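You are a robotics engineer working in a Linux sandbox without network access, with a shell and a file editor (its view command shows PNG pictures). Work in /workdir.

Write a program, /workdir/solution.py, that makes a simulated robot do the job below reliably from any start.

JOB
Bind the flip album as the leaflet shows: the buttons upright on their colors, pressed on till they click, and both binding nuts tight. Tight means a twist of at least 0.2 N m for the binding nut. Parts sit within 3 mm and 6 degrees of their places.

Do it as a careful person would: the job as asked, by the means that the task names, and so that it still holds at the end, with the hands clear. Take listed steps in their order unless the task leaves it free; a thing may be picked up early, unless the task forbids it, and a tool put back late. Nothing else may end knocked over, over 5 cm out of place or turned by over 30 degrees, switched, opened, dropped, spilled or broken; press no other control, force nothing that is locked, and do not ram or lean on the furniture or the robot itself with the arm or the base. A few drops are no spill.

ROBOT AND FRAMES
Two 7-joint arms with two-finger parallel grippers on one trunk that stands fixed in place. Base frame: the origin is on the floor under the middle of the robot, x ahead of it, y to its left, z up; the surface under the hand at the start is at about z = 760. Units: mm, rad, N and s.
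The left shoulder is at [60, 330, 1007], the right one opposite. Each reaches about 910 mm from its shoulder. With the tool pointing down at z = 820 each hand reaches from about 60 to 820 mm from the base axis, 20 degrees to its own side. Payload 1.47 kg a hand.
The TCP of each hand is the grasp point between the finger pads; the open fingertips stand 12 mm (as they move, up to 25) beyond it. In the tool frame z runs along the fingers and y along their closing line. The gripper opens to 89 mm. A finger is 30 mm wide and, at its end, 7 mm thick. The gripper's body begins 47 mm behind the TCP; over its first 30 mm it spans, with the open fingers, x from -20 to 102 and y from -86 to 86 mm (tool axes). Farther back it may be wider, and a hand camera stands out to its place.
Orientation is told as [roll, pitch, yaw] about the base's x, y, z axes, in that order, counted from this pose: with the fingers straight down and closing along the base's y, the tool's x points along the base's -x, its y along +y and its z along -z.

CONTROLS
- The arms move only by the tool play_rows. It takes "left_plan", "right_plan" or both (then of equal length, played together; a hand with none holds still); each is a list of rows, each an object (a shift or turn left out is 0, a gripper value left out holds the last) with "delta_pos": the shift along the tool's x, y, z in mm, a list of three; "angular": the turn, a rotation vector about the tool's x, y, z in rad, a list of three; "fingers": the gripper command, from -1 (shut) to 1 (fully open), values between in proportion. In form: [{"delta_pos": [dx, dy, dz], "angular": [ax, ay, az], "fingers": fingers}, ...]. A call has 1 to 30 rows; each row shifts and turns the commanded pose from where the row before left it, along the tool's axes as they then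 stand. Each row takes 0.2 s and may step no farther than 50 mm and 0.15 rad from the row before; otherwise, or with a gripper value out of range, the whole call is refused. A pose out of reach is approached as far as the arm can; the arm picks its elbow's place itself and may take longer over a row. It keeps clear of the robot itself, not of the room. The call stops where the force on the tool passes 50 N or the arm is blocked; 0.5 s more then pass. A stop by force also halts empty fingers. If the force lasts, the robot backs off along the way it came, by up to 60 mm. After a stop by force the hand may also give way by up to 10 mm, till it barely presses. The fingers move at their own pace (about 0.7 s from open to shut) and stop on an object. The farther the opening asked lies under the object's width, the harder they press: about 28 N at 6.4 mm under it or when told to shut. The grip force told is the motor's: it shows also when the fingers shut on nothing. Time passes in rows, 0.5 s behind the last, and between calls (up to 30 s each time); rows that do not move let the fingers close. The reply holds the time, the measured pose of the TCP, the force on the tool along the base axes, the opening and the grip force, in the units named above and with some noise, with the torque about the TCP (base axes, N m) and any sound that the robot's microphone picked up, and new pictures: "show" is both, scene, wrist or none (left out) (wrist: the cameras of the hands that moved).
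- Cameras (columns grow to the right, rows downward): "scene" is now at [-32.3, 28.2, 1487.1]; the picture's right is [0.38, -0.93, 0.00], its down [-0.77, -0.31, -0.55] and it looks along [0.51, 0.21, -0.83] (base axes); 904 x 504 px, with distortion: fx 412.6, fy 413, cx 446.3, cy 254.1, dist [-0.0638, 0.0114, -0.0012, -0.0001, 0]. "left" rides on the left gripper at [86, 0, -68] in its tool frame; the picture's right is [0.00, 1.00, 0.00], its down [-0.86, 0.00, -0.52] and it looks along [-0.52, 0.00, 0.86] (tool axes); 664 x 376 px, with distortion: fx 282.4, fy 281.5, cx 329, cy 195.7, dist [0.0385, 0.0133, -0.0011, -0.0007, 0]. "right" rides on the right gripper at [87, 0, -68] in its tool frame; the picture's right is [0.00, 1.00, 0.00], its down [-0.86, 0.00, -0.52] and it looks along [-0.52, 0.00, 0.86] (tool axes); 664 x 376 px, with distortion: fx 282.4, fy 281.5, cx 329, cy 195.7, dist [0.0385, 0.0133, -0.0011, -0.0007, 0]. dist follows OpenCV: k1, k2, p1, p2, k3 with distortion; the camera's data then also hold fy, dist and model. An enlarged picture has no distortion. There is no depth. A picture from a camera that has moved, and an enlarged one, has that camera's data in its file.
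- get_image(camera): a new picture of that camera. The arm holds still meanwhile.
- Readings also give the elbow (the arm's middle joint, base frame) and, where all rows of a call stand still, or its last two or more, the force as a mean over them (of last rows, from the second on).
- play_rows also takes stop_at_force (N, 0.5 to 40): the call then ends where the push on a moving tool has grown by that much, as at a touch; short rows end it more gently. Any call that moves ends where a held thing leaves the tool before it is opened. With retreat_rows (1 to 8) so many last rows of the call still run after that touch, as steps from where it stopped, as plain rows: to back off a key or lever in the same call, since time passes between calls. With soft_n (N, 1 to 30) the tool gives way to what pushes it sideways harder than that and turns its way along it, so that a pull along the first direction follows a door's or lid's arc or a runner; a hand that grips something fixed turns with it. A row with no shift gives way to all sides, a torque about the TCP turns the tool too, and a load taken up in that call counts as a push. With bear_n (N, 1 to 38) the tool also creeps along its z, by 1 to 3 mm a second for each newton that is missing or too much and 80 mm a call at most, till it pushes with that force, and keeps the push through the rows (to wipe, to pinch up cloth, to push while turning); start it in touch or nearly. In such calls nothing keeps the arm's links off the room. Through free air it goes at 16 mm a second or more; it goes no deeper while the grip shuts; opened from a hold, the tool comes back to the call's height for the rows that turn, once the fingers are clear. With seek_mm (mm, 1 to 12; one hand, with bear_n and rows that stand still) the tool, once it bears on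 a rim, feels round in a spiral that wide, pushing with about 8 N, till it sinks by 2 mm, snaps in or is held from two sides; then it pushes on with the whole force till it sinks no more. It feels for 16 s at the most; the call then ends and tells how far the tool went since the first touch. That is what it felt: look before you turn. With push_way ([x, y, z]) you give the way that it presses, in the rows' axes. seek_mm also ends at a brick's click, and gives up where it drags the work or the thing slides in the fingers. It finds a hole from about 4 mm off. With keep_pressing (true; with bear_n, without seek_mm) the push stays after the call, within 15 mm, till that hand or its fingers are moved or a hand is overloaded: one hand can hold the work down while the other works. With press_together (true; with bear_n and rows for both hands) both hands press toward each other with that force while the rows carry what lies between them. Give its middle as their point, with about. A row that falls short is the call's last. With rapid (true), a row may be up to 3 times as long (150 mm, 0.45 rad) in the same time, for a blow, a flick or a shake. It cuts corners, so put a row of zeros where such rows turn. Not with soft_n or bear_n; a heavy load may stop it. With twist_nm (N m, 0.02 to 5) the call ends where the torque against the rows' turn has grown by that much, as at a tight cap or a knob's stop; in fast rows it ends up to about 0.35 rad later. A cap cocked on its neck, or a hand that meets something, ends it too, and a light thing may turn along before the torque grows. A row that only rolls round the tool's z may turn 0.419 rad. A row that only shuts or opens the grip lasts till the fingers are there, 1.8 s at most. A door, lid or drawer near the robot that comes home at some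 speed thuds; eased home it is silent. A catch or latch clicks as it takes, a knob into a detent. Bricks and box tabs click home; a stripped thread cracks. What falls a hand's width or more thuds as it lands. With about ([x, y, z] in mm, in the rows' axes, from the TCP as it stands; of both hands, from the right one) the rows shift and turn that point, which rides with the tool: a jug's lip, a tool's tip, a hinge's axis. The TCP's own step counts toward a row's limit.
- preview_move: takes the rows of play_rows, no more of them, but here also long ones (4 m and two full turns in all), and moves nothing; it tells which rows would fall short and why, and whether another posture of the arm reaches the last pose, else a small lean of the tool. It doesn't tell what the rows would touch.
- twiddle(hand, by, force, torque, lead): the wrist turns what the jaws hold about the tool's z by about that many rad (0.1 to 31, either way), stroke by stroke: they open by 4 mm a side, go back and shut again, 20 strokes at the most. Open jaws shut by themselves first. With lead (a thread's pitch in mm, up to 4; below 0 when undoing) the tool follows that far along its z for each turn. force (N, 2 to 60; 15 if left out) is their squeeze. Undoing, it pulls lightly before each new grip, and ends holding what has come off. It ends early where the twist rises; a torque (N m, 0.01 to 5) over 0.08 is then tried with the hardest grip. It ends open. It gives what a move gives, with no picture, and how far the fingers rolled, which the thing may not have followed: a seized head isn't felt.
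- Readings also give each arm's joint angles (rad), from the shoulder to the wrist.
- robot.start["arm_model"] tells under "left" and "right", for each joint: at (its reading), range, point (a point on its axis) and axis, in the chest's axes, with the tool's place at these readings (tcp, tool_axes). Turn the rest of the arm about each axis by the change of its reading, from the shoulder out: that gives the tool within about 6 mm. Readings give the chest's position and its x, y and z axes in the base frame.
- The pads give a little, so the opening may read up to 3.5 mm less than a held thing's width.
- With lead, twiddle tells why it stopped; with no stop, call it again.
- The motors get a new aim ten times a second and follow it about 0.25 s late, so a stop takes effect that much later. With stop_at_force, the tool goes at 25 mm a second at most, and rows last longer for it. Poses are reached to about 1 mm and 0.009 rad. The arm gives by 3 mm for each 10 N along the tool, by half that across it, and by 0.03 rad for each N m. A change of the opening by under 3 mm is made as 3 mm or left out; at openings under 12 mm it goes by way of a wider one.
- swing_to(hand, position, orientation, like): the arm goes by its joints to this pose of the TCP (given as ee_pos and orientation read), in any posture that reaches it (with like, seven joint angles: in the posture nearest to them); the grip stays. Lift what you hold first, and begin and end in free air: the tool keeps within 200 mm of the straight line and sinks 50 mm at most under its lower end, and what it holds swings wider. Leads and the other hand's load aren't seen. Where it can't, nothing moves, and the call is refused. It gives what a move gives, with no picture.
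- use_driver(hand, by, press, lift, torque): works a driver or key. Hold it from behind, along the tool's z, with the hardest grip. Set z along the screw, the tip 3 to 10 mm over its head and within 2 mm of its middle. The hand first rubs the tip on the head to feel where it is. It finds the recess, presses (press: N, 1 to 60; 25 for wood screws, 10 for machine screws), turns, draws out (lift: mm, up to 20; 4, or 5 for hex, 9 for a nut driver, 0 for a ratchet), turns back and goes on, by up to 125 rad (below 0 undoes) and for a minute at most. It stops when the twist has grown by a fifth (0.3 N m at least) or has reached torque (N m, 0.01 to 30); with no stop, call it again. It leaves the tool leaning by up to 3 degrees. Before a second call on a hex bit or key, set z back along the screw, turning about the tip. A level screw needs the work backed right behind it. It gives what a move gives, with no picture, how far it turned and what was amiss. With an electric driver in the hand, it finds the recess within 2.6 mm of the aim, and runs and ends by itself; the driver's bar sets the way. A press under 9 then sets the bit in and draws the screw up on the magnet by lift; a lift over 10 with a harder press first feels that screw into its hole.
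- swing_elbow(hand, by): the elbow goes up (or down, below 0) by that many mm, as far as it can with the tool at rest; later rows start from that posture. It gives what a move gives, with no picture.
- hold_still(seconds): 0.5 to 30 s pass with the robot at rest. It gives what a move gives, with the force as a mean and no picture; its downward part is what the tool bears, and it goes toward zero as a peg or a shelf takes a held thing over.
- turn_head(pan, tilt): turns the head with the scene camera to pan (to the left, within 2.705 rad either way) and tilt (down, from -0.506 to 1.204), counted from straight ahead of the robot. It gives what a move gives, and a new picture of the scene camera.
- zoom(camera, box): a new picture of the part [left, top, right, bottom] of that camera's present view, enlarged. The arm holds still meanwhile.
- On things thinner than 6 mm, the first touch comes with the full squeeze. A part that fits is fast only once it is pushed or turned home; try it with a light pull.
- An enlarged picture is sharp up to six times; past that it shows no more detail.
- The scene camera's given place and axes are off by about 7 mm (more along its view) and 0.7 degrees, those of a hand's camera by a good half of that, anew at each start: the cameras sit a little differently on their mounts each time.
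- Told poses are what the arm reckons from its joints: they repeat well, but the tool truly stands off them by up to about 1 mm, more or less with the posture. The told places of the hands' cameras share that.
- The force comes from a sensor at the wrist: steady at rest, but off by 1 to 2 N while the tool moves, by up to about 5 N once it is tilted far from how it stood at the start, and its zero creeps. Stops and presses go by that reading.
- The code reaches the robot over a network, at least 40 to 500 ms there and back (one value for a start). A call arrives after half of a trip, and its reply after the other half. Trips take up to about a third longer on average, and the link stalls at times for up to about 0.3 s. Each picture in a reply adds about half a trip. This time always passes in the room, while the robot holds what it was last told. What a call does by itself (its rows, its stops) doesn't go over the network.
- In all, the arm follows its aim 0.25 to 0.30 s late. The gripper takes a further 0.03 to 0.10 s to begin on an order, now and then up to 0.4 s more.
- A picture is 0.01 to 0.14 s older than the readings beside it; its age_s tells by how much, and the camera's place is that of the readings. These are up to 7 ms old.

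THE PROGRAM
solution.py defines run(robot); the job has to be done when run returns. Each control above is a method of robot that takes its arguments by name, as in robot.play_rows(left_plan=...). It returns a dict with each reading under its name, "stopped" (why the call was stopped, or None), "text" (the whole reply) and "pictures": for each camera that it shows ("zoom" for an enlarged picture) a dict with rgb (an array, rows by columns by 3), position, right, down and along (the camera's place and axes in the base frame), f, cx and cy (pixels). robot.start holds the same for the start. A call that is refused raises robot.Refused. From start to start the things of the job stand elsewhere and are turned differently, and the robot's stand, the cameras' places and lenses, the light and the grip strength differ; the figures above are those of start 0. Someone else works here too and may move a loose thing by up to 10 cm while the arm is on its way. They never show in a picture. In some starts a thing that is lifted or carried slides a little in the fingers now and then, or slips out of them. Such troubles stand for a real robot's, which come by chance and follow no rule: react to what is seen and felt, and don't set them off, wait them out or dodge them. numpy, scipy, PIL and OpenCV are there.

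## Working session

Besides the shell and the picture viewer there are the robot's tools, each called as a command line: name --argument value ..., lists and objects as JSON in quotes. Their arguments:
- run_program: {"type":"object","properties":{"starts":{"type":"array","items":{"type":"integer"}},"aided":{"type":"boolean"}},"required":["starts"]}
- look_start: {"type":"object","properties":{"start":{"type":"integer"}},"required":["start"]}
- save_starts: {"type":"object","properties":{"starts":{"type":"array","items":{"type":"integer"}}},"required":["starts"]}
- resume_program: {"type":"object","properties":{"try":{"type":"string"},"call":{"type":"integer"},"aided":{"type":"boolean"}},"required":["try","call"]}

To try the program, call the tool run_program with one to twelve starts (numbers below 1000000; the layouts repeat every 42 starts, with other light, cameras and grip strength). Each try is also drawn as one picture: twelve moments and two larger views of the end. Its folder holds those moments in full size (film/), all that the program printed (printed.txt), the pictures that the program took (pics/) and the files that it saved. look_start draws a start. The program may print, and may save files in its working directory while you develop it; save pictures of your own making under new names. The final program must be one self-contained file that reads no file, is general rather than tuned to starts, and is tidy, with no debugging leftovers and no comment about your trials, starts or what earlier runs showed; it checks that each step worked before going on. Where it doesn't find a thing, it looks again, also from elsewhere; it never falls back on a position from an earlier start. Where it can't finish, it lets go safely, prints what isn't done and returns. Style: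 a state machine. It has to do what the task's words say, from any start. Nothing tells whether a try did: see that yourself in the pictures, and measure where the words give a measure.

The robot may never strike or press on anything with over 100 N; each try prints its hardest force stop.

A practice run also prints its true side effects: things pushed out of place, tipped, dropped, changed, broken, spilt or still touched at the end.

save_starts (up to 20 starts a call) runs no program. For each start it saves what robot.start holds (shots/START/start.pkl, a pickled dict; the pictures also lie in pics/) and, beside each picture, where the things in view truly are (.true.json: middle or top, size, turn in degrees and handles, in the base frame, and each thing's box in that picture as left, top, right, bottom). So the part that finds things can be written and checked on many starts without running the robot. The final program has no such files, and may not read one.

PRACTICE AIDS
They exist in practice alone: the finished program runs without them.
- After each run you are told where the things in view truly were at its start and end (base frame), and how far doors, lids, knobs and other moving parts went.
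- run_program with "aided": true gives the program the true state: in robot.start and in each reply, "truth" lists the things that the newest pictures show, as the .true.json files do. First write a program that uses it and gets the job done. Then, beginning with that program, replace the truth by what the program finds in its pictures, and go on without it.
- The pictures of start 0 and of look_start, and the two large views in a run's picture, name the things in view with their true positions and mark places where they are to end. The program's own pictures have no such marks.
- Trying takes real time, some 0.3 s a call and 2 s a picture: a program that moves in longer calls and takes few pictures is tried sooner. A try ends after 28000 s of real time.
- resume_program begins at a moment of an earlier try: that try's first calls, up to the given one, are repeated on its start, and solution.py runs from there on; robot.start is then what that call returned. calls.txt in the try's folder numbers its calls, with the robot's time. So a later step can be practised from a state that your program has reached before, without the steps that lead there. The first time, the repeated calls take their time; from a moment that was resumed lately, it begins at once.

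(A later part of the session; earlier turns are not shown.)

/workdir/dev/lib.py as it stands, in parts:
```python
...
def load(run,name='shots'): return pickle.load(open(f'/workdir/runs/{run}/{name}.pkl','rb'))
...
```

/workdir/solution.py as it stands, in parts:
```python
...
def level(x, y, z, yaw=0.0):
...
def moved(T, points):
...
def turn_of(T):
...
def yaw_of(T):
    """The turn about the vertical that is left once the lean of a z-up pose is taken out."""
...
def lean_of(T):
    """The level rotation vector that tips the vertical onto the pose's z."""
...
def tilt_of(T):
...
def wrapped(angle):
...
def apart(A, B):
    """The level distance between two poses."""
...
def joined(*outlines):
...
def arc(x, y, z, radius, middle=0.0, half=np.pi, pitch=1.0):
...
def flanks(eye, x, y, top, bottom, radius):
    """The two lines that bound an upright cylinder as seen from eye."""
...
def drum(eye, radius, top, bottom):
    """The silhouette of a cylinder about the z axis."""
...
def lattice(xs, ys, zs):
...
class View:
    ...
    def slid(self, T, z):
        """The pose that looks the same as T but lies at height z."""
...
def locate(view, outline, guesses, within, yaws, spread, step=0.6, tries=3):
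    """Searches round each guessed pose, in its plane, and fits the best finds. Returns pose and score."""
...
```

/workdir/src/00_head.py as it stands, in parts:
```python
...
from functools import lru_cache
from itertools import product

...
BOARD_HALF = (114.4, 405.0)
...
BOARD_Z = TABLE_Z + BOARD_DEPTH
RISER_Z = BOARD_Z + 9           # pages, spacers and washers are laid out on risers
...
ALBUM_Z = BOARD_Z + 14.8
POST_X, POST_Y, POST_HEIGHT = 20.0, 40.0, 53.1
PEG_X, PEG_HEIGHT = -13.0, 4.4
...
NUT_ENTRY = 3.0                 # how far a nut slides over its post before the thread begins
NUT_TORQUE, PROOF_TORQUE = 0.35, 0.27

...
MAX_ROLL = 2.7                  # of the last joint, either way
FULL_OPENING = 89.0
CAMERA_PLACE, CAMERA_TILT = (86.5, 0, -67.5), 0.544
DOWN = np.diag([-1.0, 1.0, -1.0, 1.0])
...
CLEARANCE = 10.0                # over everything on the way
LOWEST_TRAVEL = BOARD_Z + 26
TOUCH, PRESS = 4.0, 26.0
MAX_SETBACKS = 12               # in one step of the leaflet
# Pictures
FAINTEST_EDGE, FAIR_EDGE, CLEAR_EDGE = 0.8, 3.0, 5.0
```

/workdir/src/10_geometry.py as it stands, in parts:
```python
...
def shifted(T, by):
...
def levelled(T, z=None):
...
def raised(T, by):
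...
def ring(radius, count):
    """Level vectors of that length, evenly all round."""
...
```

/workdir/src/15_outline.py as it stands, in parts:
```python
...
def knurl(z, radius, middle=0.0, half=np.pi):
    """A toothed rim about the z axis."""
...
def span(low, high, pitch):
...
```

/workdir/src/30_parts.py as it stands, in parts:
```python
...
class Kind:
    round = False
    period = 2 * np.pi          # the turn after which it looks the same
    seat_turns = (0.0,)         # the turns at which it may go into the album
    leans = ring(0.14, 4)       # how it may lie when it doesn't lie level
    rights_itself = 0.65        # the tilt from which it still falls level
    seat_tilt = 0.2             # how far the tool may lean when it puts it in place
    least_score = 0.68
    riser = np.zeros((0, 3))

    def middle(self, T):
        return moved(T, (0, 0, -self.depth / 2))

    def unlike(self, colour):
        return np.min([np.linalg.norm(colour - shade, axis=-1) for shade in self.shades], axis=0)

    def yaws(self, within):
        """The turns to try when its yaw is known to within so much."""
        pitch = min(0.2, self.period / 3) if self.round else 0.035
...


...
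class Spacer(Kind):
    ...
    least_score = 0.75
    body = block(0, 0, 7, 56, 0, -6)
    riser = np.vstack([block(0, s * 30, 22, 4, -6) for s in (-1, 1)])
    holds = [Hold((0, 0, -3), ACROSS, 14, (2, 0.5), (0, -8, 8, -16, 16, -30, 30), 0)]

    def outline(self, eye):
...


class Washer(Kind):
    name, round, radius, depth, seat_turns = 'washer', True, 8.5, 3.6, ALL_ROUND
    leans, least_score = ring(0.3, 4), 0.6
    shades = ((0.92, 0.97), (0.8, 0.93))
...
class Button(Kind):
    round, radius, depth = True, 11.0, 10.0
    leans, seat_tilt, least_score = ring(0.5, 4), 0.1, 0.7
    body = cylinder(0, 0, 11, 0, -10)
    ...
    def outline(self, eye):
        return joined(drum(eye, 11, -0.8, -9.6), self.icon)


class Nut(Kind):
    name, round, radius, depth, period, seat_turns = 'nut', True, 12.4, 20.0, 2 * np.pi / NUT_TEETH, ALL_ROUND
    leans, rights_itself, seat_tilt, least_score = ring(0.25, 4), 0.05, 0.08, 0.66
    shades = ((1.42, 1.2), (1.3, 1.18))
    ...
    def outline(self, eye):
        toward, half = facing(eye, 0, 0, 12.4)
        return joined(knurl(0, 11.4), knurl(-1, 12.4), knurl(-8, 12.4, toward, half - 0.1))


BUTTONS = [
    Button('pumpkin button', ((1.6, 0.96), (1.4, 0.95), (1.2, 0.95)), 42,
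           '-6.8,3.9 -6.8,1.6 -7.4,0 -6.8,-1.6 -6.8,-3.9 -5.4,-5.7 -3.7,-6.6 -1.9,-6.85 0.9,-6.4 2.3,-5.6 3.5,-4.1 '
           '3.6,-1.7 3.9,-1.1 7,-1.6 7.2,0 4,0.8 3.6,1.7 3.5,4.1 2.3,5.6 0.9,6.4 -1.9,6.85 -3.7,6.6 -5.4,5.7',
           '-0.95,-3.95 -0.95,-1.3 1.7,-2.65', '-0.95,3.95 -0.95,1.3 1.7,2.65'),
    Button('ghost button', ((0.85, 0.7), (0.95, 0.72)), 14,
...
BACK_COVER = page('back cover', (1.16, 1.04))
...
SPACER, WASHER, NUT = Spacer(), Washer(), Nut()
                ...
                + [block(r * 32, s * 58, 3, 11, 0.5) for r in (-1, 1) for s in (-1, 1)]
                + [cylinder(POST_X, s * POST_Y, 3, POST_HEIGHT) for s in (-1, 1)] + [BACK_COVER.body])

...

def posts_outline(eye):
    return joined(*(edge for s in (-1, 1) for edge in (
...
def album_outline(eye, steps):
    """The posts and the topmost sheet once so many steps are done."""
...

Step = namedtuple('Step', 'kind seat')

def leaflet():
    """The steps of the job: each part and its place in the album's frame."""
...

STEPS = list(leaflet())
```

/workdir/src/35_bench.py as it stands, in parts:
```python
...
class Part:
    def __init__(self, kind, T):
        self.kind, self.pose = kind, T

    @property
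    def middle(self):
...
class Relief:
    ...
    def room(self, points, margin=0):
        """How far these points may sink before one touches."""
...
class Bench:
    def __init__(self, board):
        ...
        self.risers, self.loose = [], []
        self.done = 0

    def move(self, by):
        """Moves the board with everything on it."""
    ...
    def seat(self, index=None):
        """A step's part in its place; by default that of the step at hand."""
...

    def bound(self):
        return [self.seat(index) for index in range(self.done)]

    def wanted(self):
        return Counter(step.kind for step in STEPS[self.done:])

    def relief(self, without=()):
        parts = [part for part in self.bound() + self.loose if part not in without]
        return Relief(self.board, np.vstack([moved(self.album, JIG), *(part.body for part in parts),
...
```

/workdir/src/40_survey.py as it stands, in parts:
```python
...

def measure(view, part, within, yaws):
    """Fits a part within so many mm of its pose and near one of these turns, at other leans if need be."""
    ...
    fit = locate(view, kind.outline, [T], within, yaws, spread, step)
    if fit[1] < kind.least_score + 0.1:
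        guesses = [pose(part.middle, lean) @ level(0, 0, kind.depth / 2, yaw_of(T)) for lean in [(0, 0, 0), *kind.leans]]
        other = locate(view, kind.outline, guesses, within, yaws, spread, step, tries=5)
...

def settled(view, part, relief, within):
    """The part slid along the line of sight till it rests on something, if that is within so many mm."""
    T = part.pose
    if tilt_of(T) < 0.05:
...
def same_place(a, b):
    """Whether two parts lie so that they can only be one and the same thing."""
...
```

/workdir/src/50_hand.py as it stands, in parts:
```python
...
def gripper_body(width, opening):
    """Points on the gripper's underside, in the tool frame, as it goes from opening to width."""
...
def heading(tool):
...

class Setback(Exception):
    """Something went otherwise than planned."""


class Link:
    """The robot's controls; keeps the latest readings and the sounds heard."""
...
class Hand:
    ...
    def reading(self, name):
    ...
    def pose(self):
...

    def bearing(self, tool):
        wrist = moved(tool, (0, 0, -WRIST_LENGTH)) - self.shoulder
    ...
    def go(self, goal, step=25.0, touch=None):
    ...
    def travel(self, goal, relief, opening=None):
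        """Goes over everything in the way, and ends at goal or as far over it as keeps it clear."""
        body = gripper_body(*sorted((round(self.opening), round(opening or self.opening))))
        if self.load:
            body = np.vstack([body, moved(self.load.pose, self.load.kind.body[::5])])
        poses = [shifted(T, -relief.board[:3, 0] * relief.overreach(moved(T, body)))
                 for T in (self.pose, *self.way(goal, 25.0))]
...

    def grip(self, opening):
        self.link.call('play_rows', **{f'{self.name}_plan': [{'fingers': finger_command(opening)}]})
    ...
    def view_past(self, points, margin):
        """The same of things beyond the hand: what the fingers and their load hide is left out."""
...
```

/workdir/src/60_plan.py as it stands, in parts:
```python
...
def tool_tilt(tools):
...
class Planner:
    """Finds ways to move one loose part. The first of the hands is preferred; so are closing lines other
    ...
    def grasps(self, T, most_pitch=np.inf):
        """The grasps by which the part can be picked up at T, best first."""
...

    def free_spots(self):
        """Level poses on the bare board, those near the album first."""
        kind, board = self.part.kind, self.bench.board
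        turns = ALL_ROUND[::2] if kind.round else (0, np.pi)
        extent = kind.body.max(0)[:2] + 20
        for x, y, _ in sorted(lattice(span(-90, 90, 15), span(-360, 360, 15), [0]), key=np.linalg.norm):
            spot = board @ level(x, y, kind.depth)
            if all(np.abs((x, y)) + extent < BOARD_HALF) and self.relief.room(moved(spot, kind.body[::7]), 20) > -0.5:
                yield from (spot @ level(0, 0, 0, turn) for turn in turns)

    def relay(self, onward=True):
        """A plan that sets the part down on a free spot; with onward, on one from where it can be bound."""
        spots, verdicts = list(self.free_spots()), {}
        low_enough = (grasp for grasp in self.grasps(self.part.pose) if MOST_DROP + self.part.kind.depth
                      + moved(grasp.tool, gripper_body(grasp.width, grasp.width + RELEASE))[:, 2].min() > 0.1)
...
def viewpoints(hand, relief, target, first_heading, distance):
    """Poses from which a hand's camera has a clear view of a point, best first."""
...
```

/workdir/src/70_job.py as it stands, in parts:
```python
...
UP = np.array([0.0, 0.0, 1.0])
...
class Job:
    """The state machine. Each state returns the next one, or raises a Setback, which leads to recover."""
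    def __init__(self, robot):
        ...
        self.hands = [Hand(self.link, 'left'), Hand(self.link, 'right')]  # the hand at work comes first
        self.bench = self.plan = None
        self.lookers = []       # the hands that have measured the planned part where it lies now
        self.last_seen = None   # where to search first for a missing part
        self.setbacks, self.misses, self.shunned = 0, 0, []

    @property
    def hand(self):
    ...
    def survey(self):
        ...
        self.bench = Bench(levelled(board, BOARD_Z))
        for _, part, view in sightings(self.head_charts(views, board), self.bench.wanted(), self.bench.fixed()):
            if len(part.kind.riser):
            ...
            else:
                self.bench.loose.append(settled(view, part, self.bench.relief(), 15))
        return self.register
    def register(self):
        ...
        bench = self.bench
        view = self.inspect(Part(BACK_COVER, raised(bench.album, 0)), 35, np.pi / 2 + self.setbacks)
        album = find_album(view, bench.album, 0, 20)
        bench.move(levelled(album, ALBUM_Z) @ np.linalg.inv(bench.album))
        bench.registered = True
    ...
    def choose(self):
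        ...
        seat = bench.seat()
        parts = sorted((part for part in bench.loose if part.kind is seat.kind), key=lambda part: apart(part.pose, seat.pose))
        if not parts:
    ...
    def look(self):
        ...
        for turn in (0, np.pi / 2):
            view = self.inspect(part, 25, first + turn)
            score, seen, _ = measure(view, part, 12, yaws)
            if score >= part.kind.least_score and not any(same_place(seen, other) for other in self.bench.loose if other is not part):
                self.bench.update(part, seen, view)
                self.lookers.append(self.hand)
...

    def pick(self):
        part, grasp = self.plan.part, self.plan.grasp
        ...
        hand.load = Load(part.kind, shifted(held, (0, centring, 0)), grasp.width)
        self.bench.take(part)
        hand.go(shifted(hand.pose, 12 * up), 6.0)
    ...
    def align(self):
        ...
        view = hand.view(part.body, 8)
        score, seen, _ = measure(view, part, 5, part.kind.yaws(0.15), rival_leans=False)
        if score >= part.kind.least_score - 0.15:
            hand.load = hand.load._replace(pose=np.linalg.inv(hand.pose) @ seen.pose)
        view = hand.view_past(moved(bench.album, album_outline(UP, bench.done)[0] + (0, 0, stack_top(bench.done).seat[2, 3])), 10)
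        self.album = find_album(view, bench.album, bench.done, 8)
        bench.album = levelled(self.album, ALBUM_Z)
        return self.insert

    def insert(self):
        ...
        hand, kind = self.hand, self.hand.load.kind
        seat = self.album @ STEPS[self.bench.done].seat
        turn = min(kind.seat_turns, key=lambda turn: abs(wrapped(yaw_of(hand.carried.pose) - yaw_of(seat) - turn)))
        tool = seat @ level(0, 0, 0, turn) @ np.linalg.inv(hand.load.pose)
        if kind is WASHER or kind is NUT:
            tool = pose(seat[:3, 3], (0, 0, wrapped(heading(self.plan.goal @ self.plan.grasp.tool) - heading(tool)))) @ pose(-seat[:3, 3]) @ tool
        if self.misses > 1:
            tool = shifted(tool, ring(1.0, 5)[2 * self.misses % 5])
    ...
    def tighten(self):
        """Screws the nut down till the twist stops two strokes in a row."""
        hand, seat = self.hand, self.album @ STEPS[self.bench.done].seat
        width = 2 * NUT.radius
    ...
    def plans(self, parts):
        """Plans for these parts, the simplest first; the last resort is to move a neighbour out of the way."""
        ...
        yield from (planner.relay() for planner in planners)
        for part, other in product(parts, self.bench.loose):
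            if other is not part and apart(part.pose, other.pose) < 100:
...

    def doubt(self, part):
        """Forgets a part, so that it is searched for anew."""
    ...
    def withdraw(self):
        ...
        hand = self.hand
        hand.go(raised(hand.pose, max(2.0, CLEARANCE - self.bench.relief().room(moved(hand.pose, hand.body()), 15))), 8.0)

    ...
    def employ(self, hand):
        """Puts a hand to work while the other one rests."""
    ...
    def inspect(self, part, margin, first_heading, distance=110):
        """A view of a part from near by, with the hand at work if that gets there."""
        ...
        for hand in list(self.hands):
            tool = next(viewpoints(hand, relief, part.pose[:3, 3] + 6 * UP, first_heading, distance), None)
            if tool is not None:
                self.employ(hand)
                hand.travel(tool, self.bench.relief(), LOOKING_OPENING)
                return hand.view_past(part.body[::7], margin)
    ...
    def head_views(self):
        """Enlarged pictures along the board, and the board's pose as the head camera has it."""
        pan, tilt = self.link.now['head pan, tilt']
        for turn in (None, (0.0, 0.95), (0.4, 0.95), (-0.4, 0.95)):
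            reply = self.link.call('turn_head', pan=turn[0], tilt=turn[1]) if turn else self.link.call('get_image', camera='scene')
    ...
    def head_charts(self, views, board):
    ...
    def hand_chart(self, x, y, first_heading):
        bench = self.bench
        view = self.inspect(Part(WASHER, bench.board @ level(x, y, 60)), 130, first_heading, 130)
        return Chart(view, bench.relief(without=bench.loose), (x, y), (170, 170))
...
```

```bash
cd /workdir && python - <<'E'
import re
def sub(f,a,b,n=1):
    s=open(f).read(); assert a in s,(f,a); open(f,'w').write(s.replace(a,b) if n==0 else s.replace(a,b,n))
sub('src/00_head.py','from itertools import product','from itertools import islice, product')
sub('src/00_head.py','NUT_TORQUE, PROOF_TORQUE = 0.35, 0.27','NUT_TORQUE, MOST_NUT_TURN = 0.35, 70.0')
sub('src/00_head.py','FULL_OPENING = 89.0','FULL_OPENING, LOOKING_OPENING = 89.0, 70.0')
sub('src/00_head.py','TOUCH, PRESS = 4.0, 26.0','MOST_TOOL_TILT, MOST_DROP = 0.7, 3.0\nTOUCH, PRESS = 4.0, 26.0')
f='src/30_parts.py'
sub(f,'''    least_score = 0.68
''','''    seat_margin = 0             # the room that the fingers need there
    least_score = 0.68
''')
sub(f,'''    def yaws(self, within):
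        """The turns''','''    def heights(self, seat):
        """How far over its seat it meets what it goes onto, and how far over it it comes to rest."""
        return POST_HEIGHT + self.depth - seat[2, 3], 0.0

    def yaws(self, within):
        """The turns''')
sub(f,'''        return joined(drum(eye, 11, -0.8, -9.6), self.icon)
''','''        return joined(drum(eye, 11, -0.8, -9.6), self.icon)

    def heights(self, seat):
        return PEG_HEIGHT, PEG_HEIGHT - 0.7
''')
sub(f,'''knurl(-8, 12.4, toward, half - 0.1))
''','''knurl(-8, 12.4, toward, half - 0.1))

    def heights(self, seat):
        entry, _ = super().heights(seat)
        return entry, entry - NUT_ENTRY
''')
sub(f,"leans, least_score = ring(0.3, 4), 0.6","leans, seat_margin, least_score = ring(0.3, 4), 3, 0.6")
sub(f,"leans, seat_tilt, least_score = ring(0.5, 4), 0.1, 0.7","leans, seat_tilt, seat_margin, least_score = ring(0.5, 4), 0.1, 1, 0.7")
sub(f,"leans, rights_itself, seat_tilt, least_score = ring(0.25, 4), 0.05, 0.08, 0.66","leans, seat_tilt, least_score = ring(0.25, 4), 0.08, 0.66")
sub(f,"    rights_itself = 0.65        # the tilt from which it still falls level\n","")
s=open(f).read()
a=s.index('def posts_outline'); b=s.index("Step = namedtuple")
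s=s[:a]+'''def posts_outline(eye, sides, top):
    return joined(*(edge for s in sides for edge in (
        arc(POST_X, s * POST_Y, top, 2.0, pitch=0.5), flanks(eye, POST_X, s * POST_Y, top - 1.5, top - 7.5, 2.9))))


'''+s[b:]
s=s.replace('''STEPS = list(leaflet())
''','''STEPS = list(leaflet())
''')
open(f,'w').write(s)
f='src/35_bench.py'
sub(f,'''        self.done = 0
''','''        self.registered = False
        self.done = 0           # steps of the leaflet
''')
sub(f,'''    def bound(self):
        return [self.seat(index) for index in range(self.done)]
''','''    def bound(self):
        return [Part(BACK_COVER, self.album), *(self.seat(index) for index in range(self.done))]

    def top_sheet(self):
        return [part for part in self.bound() if isinstance(part.kind, Sheet)][-1]
''')
sub(f,'''    def relief(self, without=()):
        parts = [part for part in self.bound() + self.loose if part not in without]''','''    def update(self, part, sighting):
        """Takes over a closer measurement of a loose part; the riser that it lies on goes with it."""
        T, z = sighting.part.pose, RISER_Z + part.kind.depth
        if part in self.risers and tilt_of(T) < 0.12 and abs(T[2, 3] - z) < 4:
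            part.pose = sighting.view.slid(levelled(T), z)
        else:
            self.risers = [Part(riser.kind, riser.pose) if riser is part else riser for riser in self.risers]
            part.pose = settled(sighting, self.relief(without=[part]), 3).pose

    def relief(self, without=(), plus=()):
        parts = [part for part in (*self.bound(), *self.loose, *plus) if part not in without]''')
sub('src/30_parts.py',"for s in (-1, 1)] + [BACK_COVER.body])","for s in (-1, 1)])")
f='src/40_survey.py'
sub(f,'''def measure(view, part, within, yaws):''','''def find_album(view, bench, within):
    """The album's pose, from its topmost sheet and, unless a button is next, from the bare posts."""
    sheet = bench.top_sheet()
    height = sheet.pose[2, 3] - bench.album[2, 3]
    sides = (-1,) if bench.bound()[-1].kind is NUT else (1, -1)
    posts = lambda eye: posts_outline(eye, sides, POST_HEIGHT - height)
    T, score = locate(view, lambda eye: joined(sheet.kind.edges, posts(eye)), [sheet.pose], within,
                      sheet.kind.yaws(0.07), (2, 2, 3, 0.002, 0.002, 0.03), step=0.8)
    if score < 0.45:
        raise Setback('the album does not show clearly')
    if bench.seat().kind not in BUTTONS:
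        T, _ = refine([view], lambda _, eye: posts(eye), T, (1.5, 1.5, 0.3, 0.002, 0.002, 0.02), (1.5, 1.0, 0.6, 0.4))
    return raised(levelled(T), -height)


def measure(view, part, within, yaws, other_leans=True):''')
sub(f,"    if fit[1] < kind.least_score + 0.1:\n        guesses","    if other_leans and fit[1] < kind.least_score + 0.1:\n        guesses")
sub(f,'''def settled(view, part, relief, within):
    """The part slid along the line of sight till it rests on something, if that is within so many mm."""
''','''def settled(sighting, relief, within):
    """The part slid along the line of sight till it rests on something, if that is within so many mm."""
    _, part, view = sighting
''')
f='src/50_hand.py'
s=open(f).read()
s=s.replace('''class Setback(Exception):
    """Something went otherwise than planned."""


''','')
s=s.replace('''        body = gripper_body(*sorted((round(self.opening), round(opening or self.opening))))
        if self.load:
            body = np.vstack([body, moved(self.load.pose, self.load.kind.body[::5])])
''','''        body = self.body(opening)
''')
s=s.replace('''    def bearing(self, tool):''','''    def body(self, opening=None):
        """Points on the gripper, as it goes to that opening, and on its load, in the tool frame."""
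        points = gripper_body(*sorted((round(self.opening), round(opening or self.opening))))
        return np.vstack([points, moved(self.load.pose, self.load.kind.body[::5])]) if self.load else points

    def bearing(self, tool):''')
s=s.replace('''    def grip(self, opening):''','''    def ease(self):
        """Backs off till the hand no longer presses down."""
        push = self.reading('ft_force')[2]
        if push > TOUCH:
            self.go(raised(self.pose, GIVE * push))

    def grip(self, opening):''')
open(f,'w').write(s)
sub('src/00_head.py','FULL_OPENING, LOOK','GIVE = 0.3                      # of the arm along the tool, in mm for each N\nFULL_OPENING, LOOK')
sub('src/00_head.py','CLEAR_EDGE = 0.8, 3.0, 5.0\n','''CLEAR_EDGE = 0.8, 3.0, 5.0


class Setback(Exception):
    """Something went otherwise than planned."""
''')
f='src/70_job.py'
sub(f,'self.bench.fixed()','self.bench.bound()')
sub(f,'bench.fixed()','bench.bound()')
sub(f,'''        for _, part, view in sightings(self.head_charts(views, board), self.bench.wanted(), self.bench.bound()):
''','''        for sighting in sightings(self.head_charts(views, board), self.bench.wanted(), self.bench.bound()):
            _, part, view = sighting
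''')
sub(f,'settled(view, part, self.bench.relief(), 15)','settled(sighting, self.bench.relief(), 15)')
sub(f,'''            for _, part, view in sightings(charts, missing, bench.bound() + bench.loose):
                bench.loose.append(settled(view, part, bench.relief(), 8))''','''            for sighting in sightings(charts, missing, bench.bound() + bench.loose):
                bench.loose.append(settled(sighting, bench.relief(), 8))''')
sub(f,'''Part(BACK_COVER, raised(bench.album, 0)), 35, np.pi / 2 + self.setbacks)
        album = find_album(view, bench.album, 0, 20)
        bench.move(levelled(album, ALBUM_Z) @ np.linalg.inv(bench.album))''','''bench.top_sheet(), 40, np.pi / 2 + self.setbacks, 130)
        bench.move(levelled(find_album(view, bench, 20), ALBUM_Z) @ np.linalg.inv(bench.album))''')
sub(f,'''            view = self.inspect(part, 25, first + turn)
            score, seen, _ = measure(view, part, 12, yaws)
            if score >= part.kind.least_score and not any(same_place(seen, other) for other in self.bench.loose if other is not part):
                self.bench.update(part, seen, view)''','''            sighting = measure(self.inspect(part, 22, first + turn), part, 12, yaws)
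            if sighting.score >= part.kind.least_score:
                self.bench.update(part, sighting)''')
sub(f,'self.bench.take(part)','self.bench.loose.remove(part)',0)
sub(f,'rival_leans','other_leans',0)
sub(f,'''        view = hand.view_past(moved(bench.album, album_outline(UP, bench.done)[0] + (0, 0, stack_top(bench.done).seat[2, 3])), 10)
        self.album = find_album(view, bench.album, bench.done, 8)
        bench.album = levelled(self.album, ALBUM_Z)
''','''        tips = moved(bench.album, lattice([POST_X], [-POST_Y, POST_Y], [POST_HEIGHT]))
        bench.album = find_album(hand.view_past(np.vstack([bench.top_sheet().body[::7], tips]), 8), bench, 8)
''')
sub(f,"        seat = self.album @ STEPS[self.bench.done].seat\n","        seat = self.bench.seat().pose\n")
sub(f,'''        if kind is WASHER or kind is NUT:
            tool = pose(seat[:3, 3], (0, 0, wrapped(heading(self.plan.goal @ self.plan.grasp.tool) - heading(tool)))) @ pose(-seat[:3, 3]) @ tool
''','')
sub(f,"hand, seat = self.hand, self.album @ STEPS[self.bench.done].seat","hand, seat = self.hand, self.bench.seat().pose")
sub(f,'''        hand.go(raised(hand.pose, max(2.0, CLEARANCE - self.bench.relief().room(moved(hand.pose, hand.body()), 15))), 8.0)''',
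'''        room = self.bench.relief().room(moved(hand.pose, hand.body()), 8)
        if room < 2 * CLEARANCE:
            hand.go(raised(hand.pose, min(2 * CLEARANCE - room, 70)), 8.0)''')
sub(f,"hand.travel(tool, self.bench.relief(), LOOKING_OPENING)","hand.travel(tool, self.bench.relief(plus=[part]), LOOKING_OPENING)")
sub(f,"part.pose[:3, 3] + 6 * UP","part.body.max(0)[2] * UP + part.pose[:3, 3] * (1, 1, 0)")
sub(f,"level(x, y, 60)), 130, first_heading, 130)","level(x, y, 70)), 70, first_heading, 120)")
sub(f,"        pan, tilt = self.link.now['head pan, tilt']\n","")
E
cat > dev/wrap.py <<'E'


# ================================================================ development wrapper
import pickle, time, traceback
np.set_printoptions(precision=2, suppress=True, linewidth=220)
_log = open('log.txt', 'w')
_job = None
_views = []
def log(*a):
    print(f"{_job.link.now['t']:7.1f}", *a, file=_log, flush=True)
def desc(T): return f'{T[:3,3]} yaw {np.degrees(yaw_of(T)):.1f} lean {np.round(np.degrees(lean_of(T)[:2]),1)}'
def truth_of(part):
    n = part.kind.name
    tt = [t for t in (_job.link.now.get('truth') or []) if t['name'].split()[0] == n.split()[0] or n in t['name']]
    if not tt: return ''
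    c = part.middle + (part.pose[:3, 2] * 3 if 'page' in n else part.pose[:3, 2] * 2.2 if 'cover' in n else 0)
    t = min(tt, key=lambda t: np.linalg.norm(c - t['centre']))
    return f"| err {c - t['centre']} true yaw {t['yaw']} tilt {t['tilt']}"
def keep(tag, view, kind, T):
    _views.append(dict(tag=tag, t=_job.link.now['t'], jpg=cv2.imencode('.png', view.rgb)[1], camera=view.camera, f=view.f, centre=view.centre,
                       hidden=cv2.imencode('.png', view.hidden)[1], kind=kind, T=T, done=_job.bench.done, album=_job.bench.album, truth=_job.link.now.get('truth'), tool=_job.hand.pose, opening=_job.hand.opening))
_measure, _find_album, _sightings = measure, find_album, sightings
_quiet = [False]
def measure(view, part, *a, **k):
    s = _measure(view, part, *a, **k)
    if not _quiet[0]:
        d = np.linalg.inv(part.pose) @ s.part.pose
        log(f'   measure#{len(_views)}', part.kind.name, f'{s.score:.2f}', 'shift', s.part.pose[:3, 3] - part.pose[:3, 3], f'turn {np.degrees(turn_of(d))}', desc(s.part.pose), truth_of(s.part))
        keep('measure', view, part.kind.name, (part.pose, s.part.pose))
    return s
def find_album(view, bench, within):
    global locate, refine
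    scores = []
    l0, r0 = locate, refine
    def r1(*a, **k):
        o = r0(*a, **k); scores.append(round(float(o[1]), 2)); return o
    refine = r1
    T = bench.album
    try:
        T = _find_album(view, bench, within)
        return T
    finally:
        refine = r0
        log(f'   album#{len(_views)}', scores, 'shift', T[:3, 3] - bench.album[:3, 3], desc(T))
        keep('album', view, 'album', (bench.album, T))
def sightings(charts, wanted, known):
    _quiet[0] = True
    try: out = _sightings(charts, wanted, known)
    finally: _quiet[0] = False
    log(f'   sightings#{len(_views)}', len(out), 'of', sum(wanted.values()), 'missing', [k.name for k in wanted - Counter(s.part.kind for s in out)])
    for s in out:
        if len(out) < 6 or s.part.kind.round: log('      ', s.part.kind.name, f'{s.score:.2f}', desc(np.linalg.inv(_job.bench.board) @ s.part.pose))
    for c in charts: keep('chart', c.view, 'chart', (c.relief.board, c.frame))
    return out
def run(robot):
    global _job, print
    job = _job = Job(robot)
    call = job.link.call
    ncalls = [0]
    def logged(control, **k):
        r = call(control, **k); ncalls[0] += 1
        h = next((n for n in ('left', 'right') if n + '_plan' in k or k.get('hand') == n), None)
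        if h:
            log(f'      c{ncalls[0]}', control[:4], h[0], len(k.get(h + '_plan', [])), k.get('stop_at_force', ''), np.array(r[h + '_ee_pos']), np.array(r[h + '_orientation']), 'F', np.array(r[h + '_ft_force']), 'w', r[h + '_gripper_width'], r[h + '_grasp_force'],
                r.get('heard') or '', r.get('fingers rolled', ''), (r['stopped'] or '')[:110])
        return r
    job.link.call = logged
    def traced(name):
        f = getattr(job, name)
        def g():
            log(name.upper(), f'step {job.bench.done if job.bench else -1} (after call {ncalls[0]})')
            t0 = time.process_time()
            try: nxt = f()
            except Setback as e:
                log('!! SETBACK', e); raise
            if name == 'choose' and job.plan and job.bench.done < 18:
                p = job.plan; g_ = p.grasp
                log('   plan', p.part.kind.name, g_.hand.name, 'binds' if p.binds else 'RELAY', 'gap', g_.gap, 'w', g_.width, 'G', desc(g_.tool @ DOWN), 'tool', desc(p.part.pose @ g_.tool @ DOWN), 'goal', desc(p.goal), f'cpu {time.process_time()-t0:.1f}')
            if name == 'calibrate': pass
            return nxt
        return g
    for name in 'survey register choose look pick carry set_down align insert press push start_nut tighten let_go check search recover give_up finish'.split():
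        if hasattr(job, name): setattr(job, name, traced(name))
    try: job.run()
    except Exception:
        log(traceback.format_exc()); print(traceback.format_exc()[-600:])
    log('END', job.bench and job.bench.done)
    pickle.dump(_views, open('views.pkl', 'wb'))
E
cat > build.sh <<'E'
#!/bin/bash
cd /workdir
cat src/[0-9]*.py > solution.py
[ "$1" = final ] || cat dev/wrap.py >> solution.py
python -c "import ast;ast.parse(open('solution.py').read())"
E
chmod +x build.sh; ./build.sh; python -m pyflakes solution.py 2>&1 | head
cd dev; cat > p1.py <<'E'
from lib import *
class R:
    start=pickle.load(open('/workdir/shots/0/start.pkl','rb'))
for s in map(int,sys.argv[1:]):
    vs,B,tr=pickle.load(open(f'/tmp/head{s}.pkl','rb'))
    job=Job(R); job.bench=b=Bench(B)
    for g in sightings(job.head_charts(vs,B),b.wanted(),b.bound()):
        _,part,view=g
        if len(part.kind.riser):
            b.risers.append(Part(part.kind, view.slid(levelled(part.pose), RISER_Z + part.kind.depth))); b.loose.append(b.risers[-1])
        else: b.loose.append(settled(g,b.relief(),15))
    out=[]
    while b.done<18:
        t0=time.time(); seat=b.seat()
        parts=sorted((p for p in b.loose if p.kind is seat.kind),key=lambda p:apart(p.pose,seat.pose))
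        plan=next(filter(None,job.plans(parts)),None)
        if plan is None: out.append(f'NONE {seat.kind.name} {desc(np.linalg.inv(B)@parts[0].pose)}'); b.loose.remove(parts[0]); b.done+=1; continue
        g=plan.grasp; b.loose.remove(plan.part)
        v=next(viewpoints(g.hand,b.relief(),plan.part.pose[:3,3]+[0,0,6],heading(plan.part.pose@g.tool),110),None)
        if g.hand is not job.hand: job.hands.reverse()
        dt=time.time()-t0
        out.append(f"{plan.part.kind.name[:3]}{g.hand.name[0].upper()}{'' if plan.binds else '>'}"+(f' t{tool_tilt(plan.part.pose@g.tool):.2f}' if tool_tilt(plan.part.pose@g.tool)>0.01 else '')+(' tight' if g.gap<12 else '')+(f' w{g.width}' if g.width==21.2 else '')+(' NOVIEW' if v is None else '')+(f' {dt:.0f}s' if dt>1 else ''))
        if plan.binds: b.done+=1
        else: b.loose.append(Part(plan.part.kind,levelled(plan.goal,BOARD_Z+plan.part.kind.depth)))
    print(s,B[:2,3],', '.join(out))
E
export OMP_NUM_THREADS=1 OPENBLAS_NUM_THREADS=1; (timeout 500 python p1.py 0 1 2 3 5 6 & timeout 500 python p1.py 7 9 11 12 13 17; wait)
```

```text
python3.13: No module named pyflakes
0 [475. 180.] spaL, greL, spaL, creL, spaL, purL, spaL, oraL, spaL, froL, pumL t0.38, ghoL, catL, batL, wasL, wasL, nutL, nutL
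1 [475. 180.] spaL, greL, spaL, creL, spaL, purL, spaL, oraL, spaL, froL, pumL, ghoL t0.08 tight, catL> t0.07, catL, batL> t0.11, batL t0.08, wasL, wasL, nutL, nutL
2 [475.  80.] spaL t0.08, greL, spaR, creL, spaL, purL, spaR, oraL, spaL, froL, pumL, ghoL t0.38, catL, batL> t0.27, batL, wasL, wasL, nutL, nutL
3 [425. 230.] spaL, greL, spaL, creL, spaL, purL, spaL, oraL, spaL, froL, pumL, ghoL> t0.08, ghoL, catL> t0.15, catL, batL t0.08, wasL, wasL, nutL, nutL t0.08
5 [625.  80.] spaR t0.18, greL, spaR t0.18, creL, spaR t0.18, purR t0.08, spaR t0.18, oraL, spaR t0.18, froL, pumL t0.33, ghoL> t0.18, ghoL, catL, batR tight, wasL, wasL, nutL t0.08, nutR t0.08
6 [525. 180.] spaL, greL, spaL, creL, spaL, purL, spaL t0.18, oraL, spaL, froL, pumL, ghoR t0.43, catR, batR> tight, batR t0.08, wasL, wasL, nutL, nutL
7 [575. -20.] spaR, greR, spaR, creL, spaR, purR, spaR, oraL, spaR, froL, pumR> t0.10, pumR, NONE ghost button [-116.87 -143.91    2.01] yaw 126.0 lean [ -8.88 -32.02], catR, batR> t0.18, batR t0.08, wasR, wasR, nutR t0.08, nutL t0.08
9 [425. 180.] spaL, greL, spaL, creL, spaL, purL, spaL, oraL, spaL, froL, pumL, ghoL>, ghoR, catL t0.08 tight, batL, wasL, wasL, nutL, nutL t0.01
11 [425. 180.] spaL, greL, spaL, creL, spaL, purL, spaL, oraL, spaL, froL, pumL, ghoL, catL t0.22, batL, wasL, wasL, nutL, nutL
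12 [575. 180.] spaL, greL, spaL, creL, spaL, purL, batR> t0.03, NONE spacer [  44.06 -320.1    15.  ] yaw -1.6 lean [0. 0.], oraL, NONE spacer [  88.01 -320.12   15.  ] yaw -1.6 lean [0. 0.], froL, pumL t0.49, ghoL, catL, batL, wasL, wasL, nutL, nutL
13 [625. 130.] spaL t0.08, greL, batL> t0.22 2s, NONE spacer [  -0.13 -320.06   15.  ] yaw -1.8 lean [0. 0.], creL, NONE spacer [  43.85 -320.06   15.  ] yaw -1.8 lean [0. 0.], purL, spaR>, spaL, oraL, spaR>, spaL, froL, pumL t0.30, ghoR>, ghoL, catL, batL, wasL, wasL, nutL, nutL
17 [625.  80.] spaR t0.18, greL, spaR t0.18, creL, spaR t0.18, purR t0.08, spaR t0.18, oraL, spaR t0.18, froL, pumR> t0.60, pumL t0.08, ghoR t0.50, catR, batR, wasL, wasL, nutL, nutL> t0.18, nutL
```

```bash
cd /workdir && cat > dev/ed.py <<'E'
def sub(f,a,b,n=1):
    f='/workdir/src/'+f if '/' not in f else f
    s=open(f).read(); assert a in s,(f,a); open(f,'w').write(s.replace(a,b) if n==0 else s.replace(a,b,n))
def between(f,a,b,new):
    f='/workdir/src/'+f if '/' not in f else f
    s=open(f).read(); i=s.index(a); j=s.index(b,i) if b else len(s); open(f,'w').write(s[:i]+new+s[j:])
E
PYTHONPATH=dev python - <<'E'
from ed import *
between('60_plan.py','    def free_spots(self):','    def relay(','''    def free_spots(self):
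        """Level poses on the bare board, those near the album first."""
        kind, board = self.part.kind, self.bench.board
        body = kind.body[::23]
        for x, y, _ in sorted(lattice(span(-90, 90, 10), span(-360, 360, 15), [0]), key=np.linalg.norm):
            for turn in ALL_ROUND[::2]:
                spot = level(x, y, kind.depth, turn)
                if (np.all(np.abs(moved(spot, body)[:, :2]) < np.array(BOARD_HALF) - 20)
                        and self.relief.room(moved(board @ spot, body), 20 if kind.round else 8) > -0.5):
                    yield board @ spot
                elif kind.round:
                    break

''')
sub('35_bench.py','''        self.kind, self.pose = kind, T
''','''        self.kind, self.pose = kind, T
        self.seen_by = []       # the hands that have just measured it from near by
''')
f='70_job.py'
sub(f,'''        self.bench = self.plan = None
        self.lookers = []       # the hands that have measured the planned part where it lies now
''','''        self.bench = self.part = self.plan = None
''')
between(f,'        parts = sorted((part for part in bench.loose','    def pick(self):','''        parts = [part for part in bench.loose if part.kind is seat.kind]
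        if not parts:
            return self.search
        parts.sort(key=lambda part: (not part.seen_by, apart(part.pose, seat.pose)))
        self.plan = next(filter(None, self.plans(parts)), None)
        self.part = self.plan.part if self.plan else parts[0]
        if self.plan:
            return self.pick if self.plan.grasp.hand in self.part.seen_by else self.look
        if self.part.seen_by:
            self.doubt(self.part)
            raise Setback(f'there is no way to pick up the {seat.kind.name}')
        return self.look

    def look(self):
        """Measures the chosen part from near by, with the hand that is to pick it up."""
        part, first = self.part, heading(self.hand.pose)
        if self.plan:
            self.employ(self.plan.grasp.hand)
            first = heading(part.pose @ self.plan.grasp.tool)
        meant, yaws = self.hand, part.kind.yaws(np.pi if part.kind.round else 0.12)
        for turn in (0, np.pi / 2):
            sighting = measure(self.inspect(part, 22, first + turn), part, 12, yaws)
            if sighting.score >= part.kind.least_score:
                self.bench.update(part, sighting)
                part.seen_by += [meant, self.hand]
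                return self.choose
        self.doubt(part)
        raise Setback(f'the {part.kind.name} is not where it was seen')

''')
sub(f,'''        self.lookers = []
        hand.travel(shifted''','''        for other in self.bench.loose:
            other.seen_by = []
        hand.travel(shifted''')
sub(f,'''        self.lookers = []
        if self.last_seen is None or self.plan and self.plan.part not in self.bench.loose:
            self.last_seen = self.hand.pose
''','''        if self.last_seen is None:
            self.last_seen = self.hand.pose
''')
sub(f,'''        self.bench.loose.remove(part)
        hand.go(shifted(hand.pose, 12''','''        self.bench.loose.remove(part)
        self.last_seen = None
        hand.go(shifted(hand.pose, 12''')
between(f,'        for part, other in product(parts, self.bench.loose):','    def doubt','''        part = parts[0]
        if part.seen_by and not any(planners[0].grasps(part.pose)):
            for other in sorted(self.bench.loose, key=lambda other: apart(part.pose, other.pose))[1:4]:
                if any(Planner(self.bench, self.hands, [], part, [other]).grasps(part.pose)):
                    yield Planner(self.bench, self.hands, self.shunned, other).relay(onward=False)

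''')
E
cd dev; export OMP_NUM_THREADS=1 OPENBLAS_NUM_THREADS=1; (timeout 500 python p1.py 12 3 & timeout 500 python p1.py 13 17; wait); cd ..; ./build.sh
```

```text
13 [625. 130.] spaL t0.08, greL, spaR>, spaL t0.08, creL, spaR>, spaL t0.08, purL, spaR>, spaL, oraL, spaR>, spaL, froL, pumL t0.30, ghoR>, ghoL, catL, batL t0.32, wasL, wasL, nutL, nutL
17 [625.  80.] spaR t0.18, greL, spaR t0.18, creL, spaR t0.18, purR t0.08, spaR t0.18, oraL, spaR t0.18, froL, pumR> t0.60, pumL t0.08, ghoR t0.50, catR, batR, wasL, wasL, nutL, nutL> t0.18, nutL
12 [575. 180.] spaL, greL, spaL, creL, spaL, purL, spaR>, spaL, oraL, spaR>, spaL, froL, pumL t0.49, ghoL, catL, batR> t0.03, batR, wasL, wasL, nutL, nutL
3 [425. 230.] spaL, greL, spaL, creL, spaL, purL, spaL, oraL, spaL, froL, pumL, ghoL> t0.08, ghoL, catL> t0.15, catL, batL t0.08, wasL, wasL, nutL, nutL t0.08
```

run_program --starts '[0]' --aided true

```text
start 0: the program ran to its end; ended at 523 s after 178 calls; force stops 0; side effects: none; picture: runs/016_start0/film.png
truly, at the start (base frame, mm): spacer strip middle [387.0, -140.0, 778.0], turned -90.0 degrees; green album page middle [423.0, 345.0, 779.0], turned -90.0 degrees; spacer strip middle [431.0, -140.0, 778.0], turned -90.0 degrees; cream album page middle [527.0, 500.0, 779.0], turned -90.0 degrees; spacer strip middle [475.0, -140.0, 778.0], turned -90.0 degrees; purple album page middle [423.0, 15.0, 779.0], turned -90.0 degrees; spacer strip middle [519.0, -140.0, 778.0], turned -90.0 degrees; orange album page middle [423.0, 500.0, 779.0], turned -90.0 degrees; spacer strip middle [563.0, -140.0, 778.0], turned -90.0 degrees; album front cover middle [527.0, 345.0, 778.0], turned -90.0 degrees; washer middle [395.0, 210.0, 776.0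], turned -90.0 degrees; washer middle [395.0, 150.0, 776.0], turned -90.0 degrees; pumpkin button middle [354.0, 18.0, 769.0], turned -111.0 degrees; ghost button middle [606.0, 75.0, 765.0], turned 5.0 degrees; cat button middle [552.0, -6.0, 771.0], turned 70.0 degrees; bat button middle [584.0, 306.0, 771.0], turned 86.0 degrees
truly, at the end (base frame, mm): spacer strip middle [387.0, -140.0, 778.0], turned -90.0 degrees; green album page middle [474.0, 179.0, 791.0], turned -90.0 degrees; spacer strip middle [431.0, -140.0, 778.0], turned -90.0 degrees; cream album page middle [475.0, 180.0, 799.0], turned -91.0 degrees; spacer strip middle [495.0, 179.0, 784.0], turned -90.0 degrees; purple album page middle [423.0, 15.0, 779.0], turned -90.0 degrees; spacer strip middle [494.0, 179.0, 792.0], turned 90.0 degrees; orange album page middle [423.0, 500.0, 779.0], turned -90.0 degrees; spacer strip middle [563.0, -140.0, 778.0], turned -90.0 degrees; album front cover middle [527.0, 345.0, 778.0], turned -90.0 degrees; washer middle [395.0, 210.0, 776.0], turned -90.0 degrees; washer middle [395.0, 150.0, 776.0], turned -90.0 degrees; pumpkin button middle [354.0, 18.0, 769.0], turned -111.0 degrees; ghost button middle [606.0, 75.0, 765.0], turned 5.0 degrees; cat button middle [552.0, -6.0, 771.0], turned 70.0 degrees; bat button middle [584.0, 306.0, 771.0], turned 86.0 degrees
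Setback: the spacer did not go on.
Setback: the green page did not go on.
Setback: the cream page did not go on.
Setback: the cream page did not go on.
Setback: the cream page did not go on.
Setback: there is no way to pick up the spacer.
Setback: there is no way to pick up the spacer.
Setback: there is no way to pick up the spacer.
Setback: there is no way to pick up the spacer.
Setback: there is no way to pick up the spacer.
Setback: there is no way to pick up the spacer.
Setback: there is no way to pick up the spacer.
Setback: there is no way to pick up the spacer.
Setback: there is no way to pick up the spacer.
Setback: there is no way to pick up the spacer.
Setback: there is no way to pick up the spacer.
Setback: there is no way to pick up the spacer.
Setback: there is no way to pick up the spacer.
Not done: spacer, purple page, spacer, orange page, spacer, front cover, pumpkin button, ghost button, cat button, bat button, washer, washer, nut, nut
```

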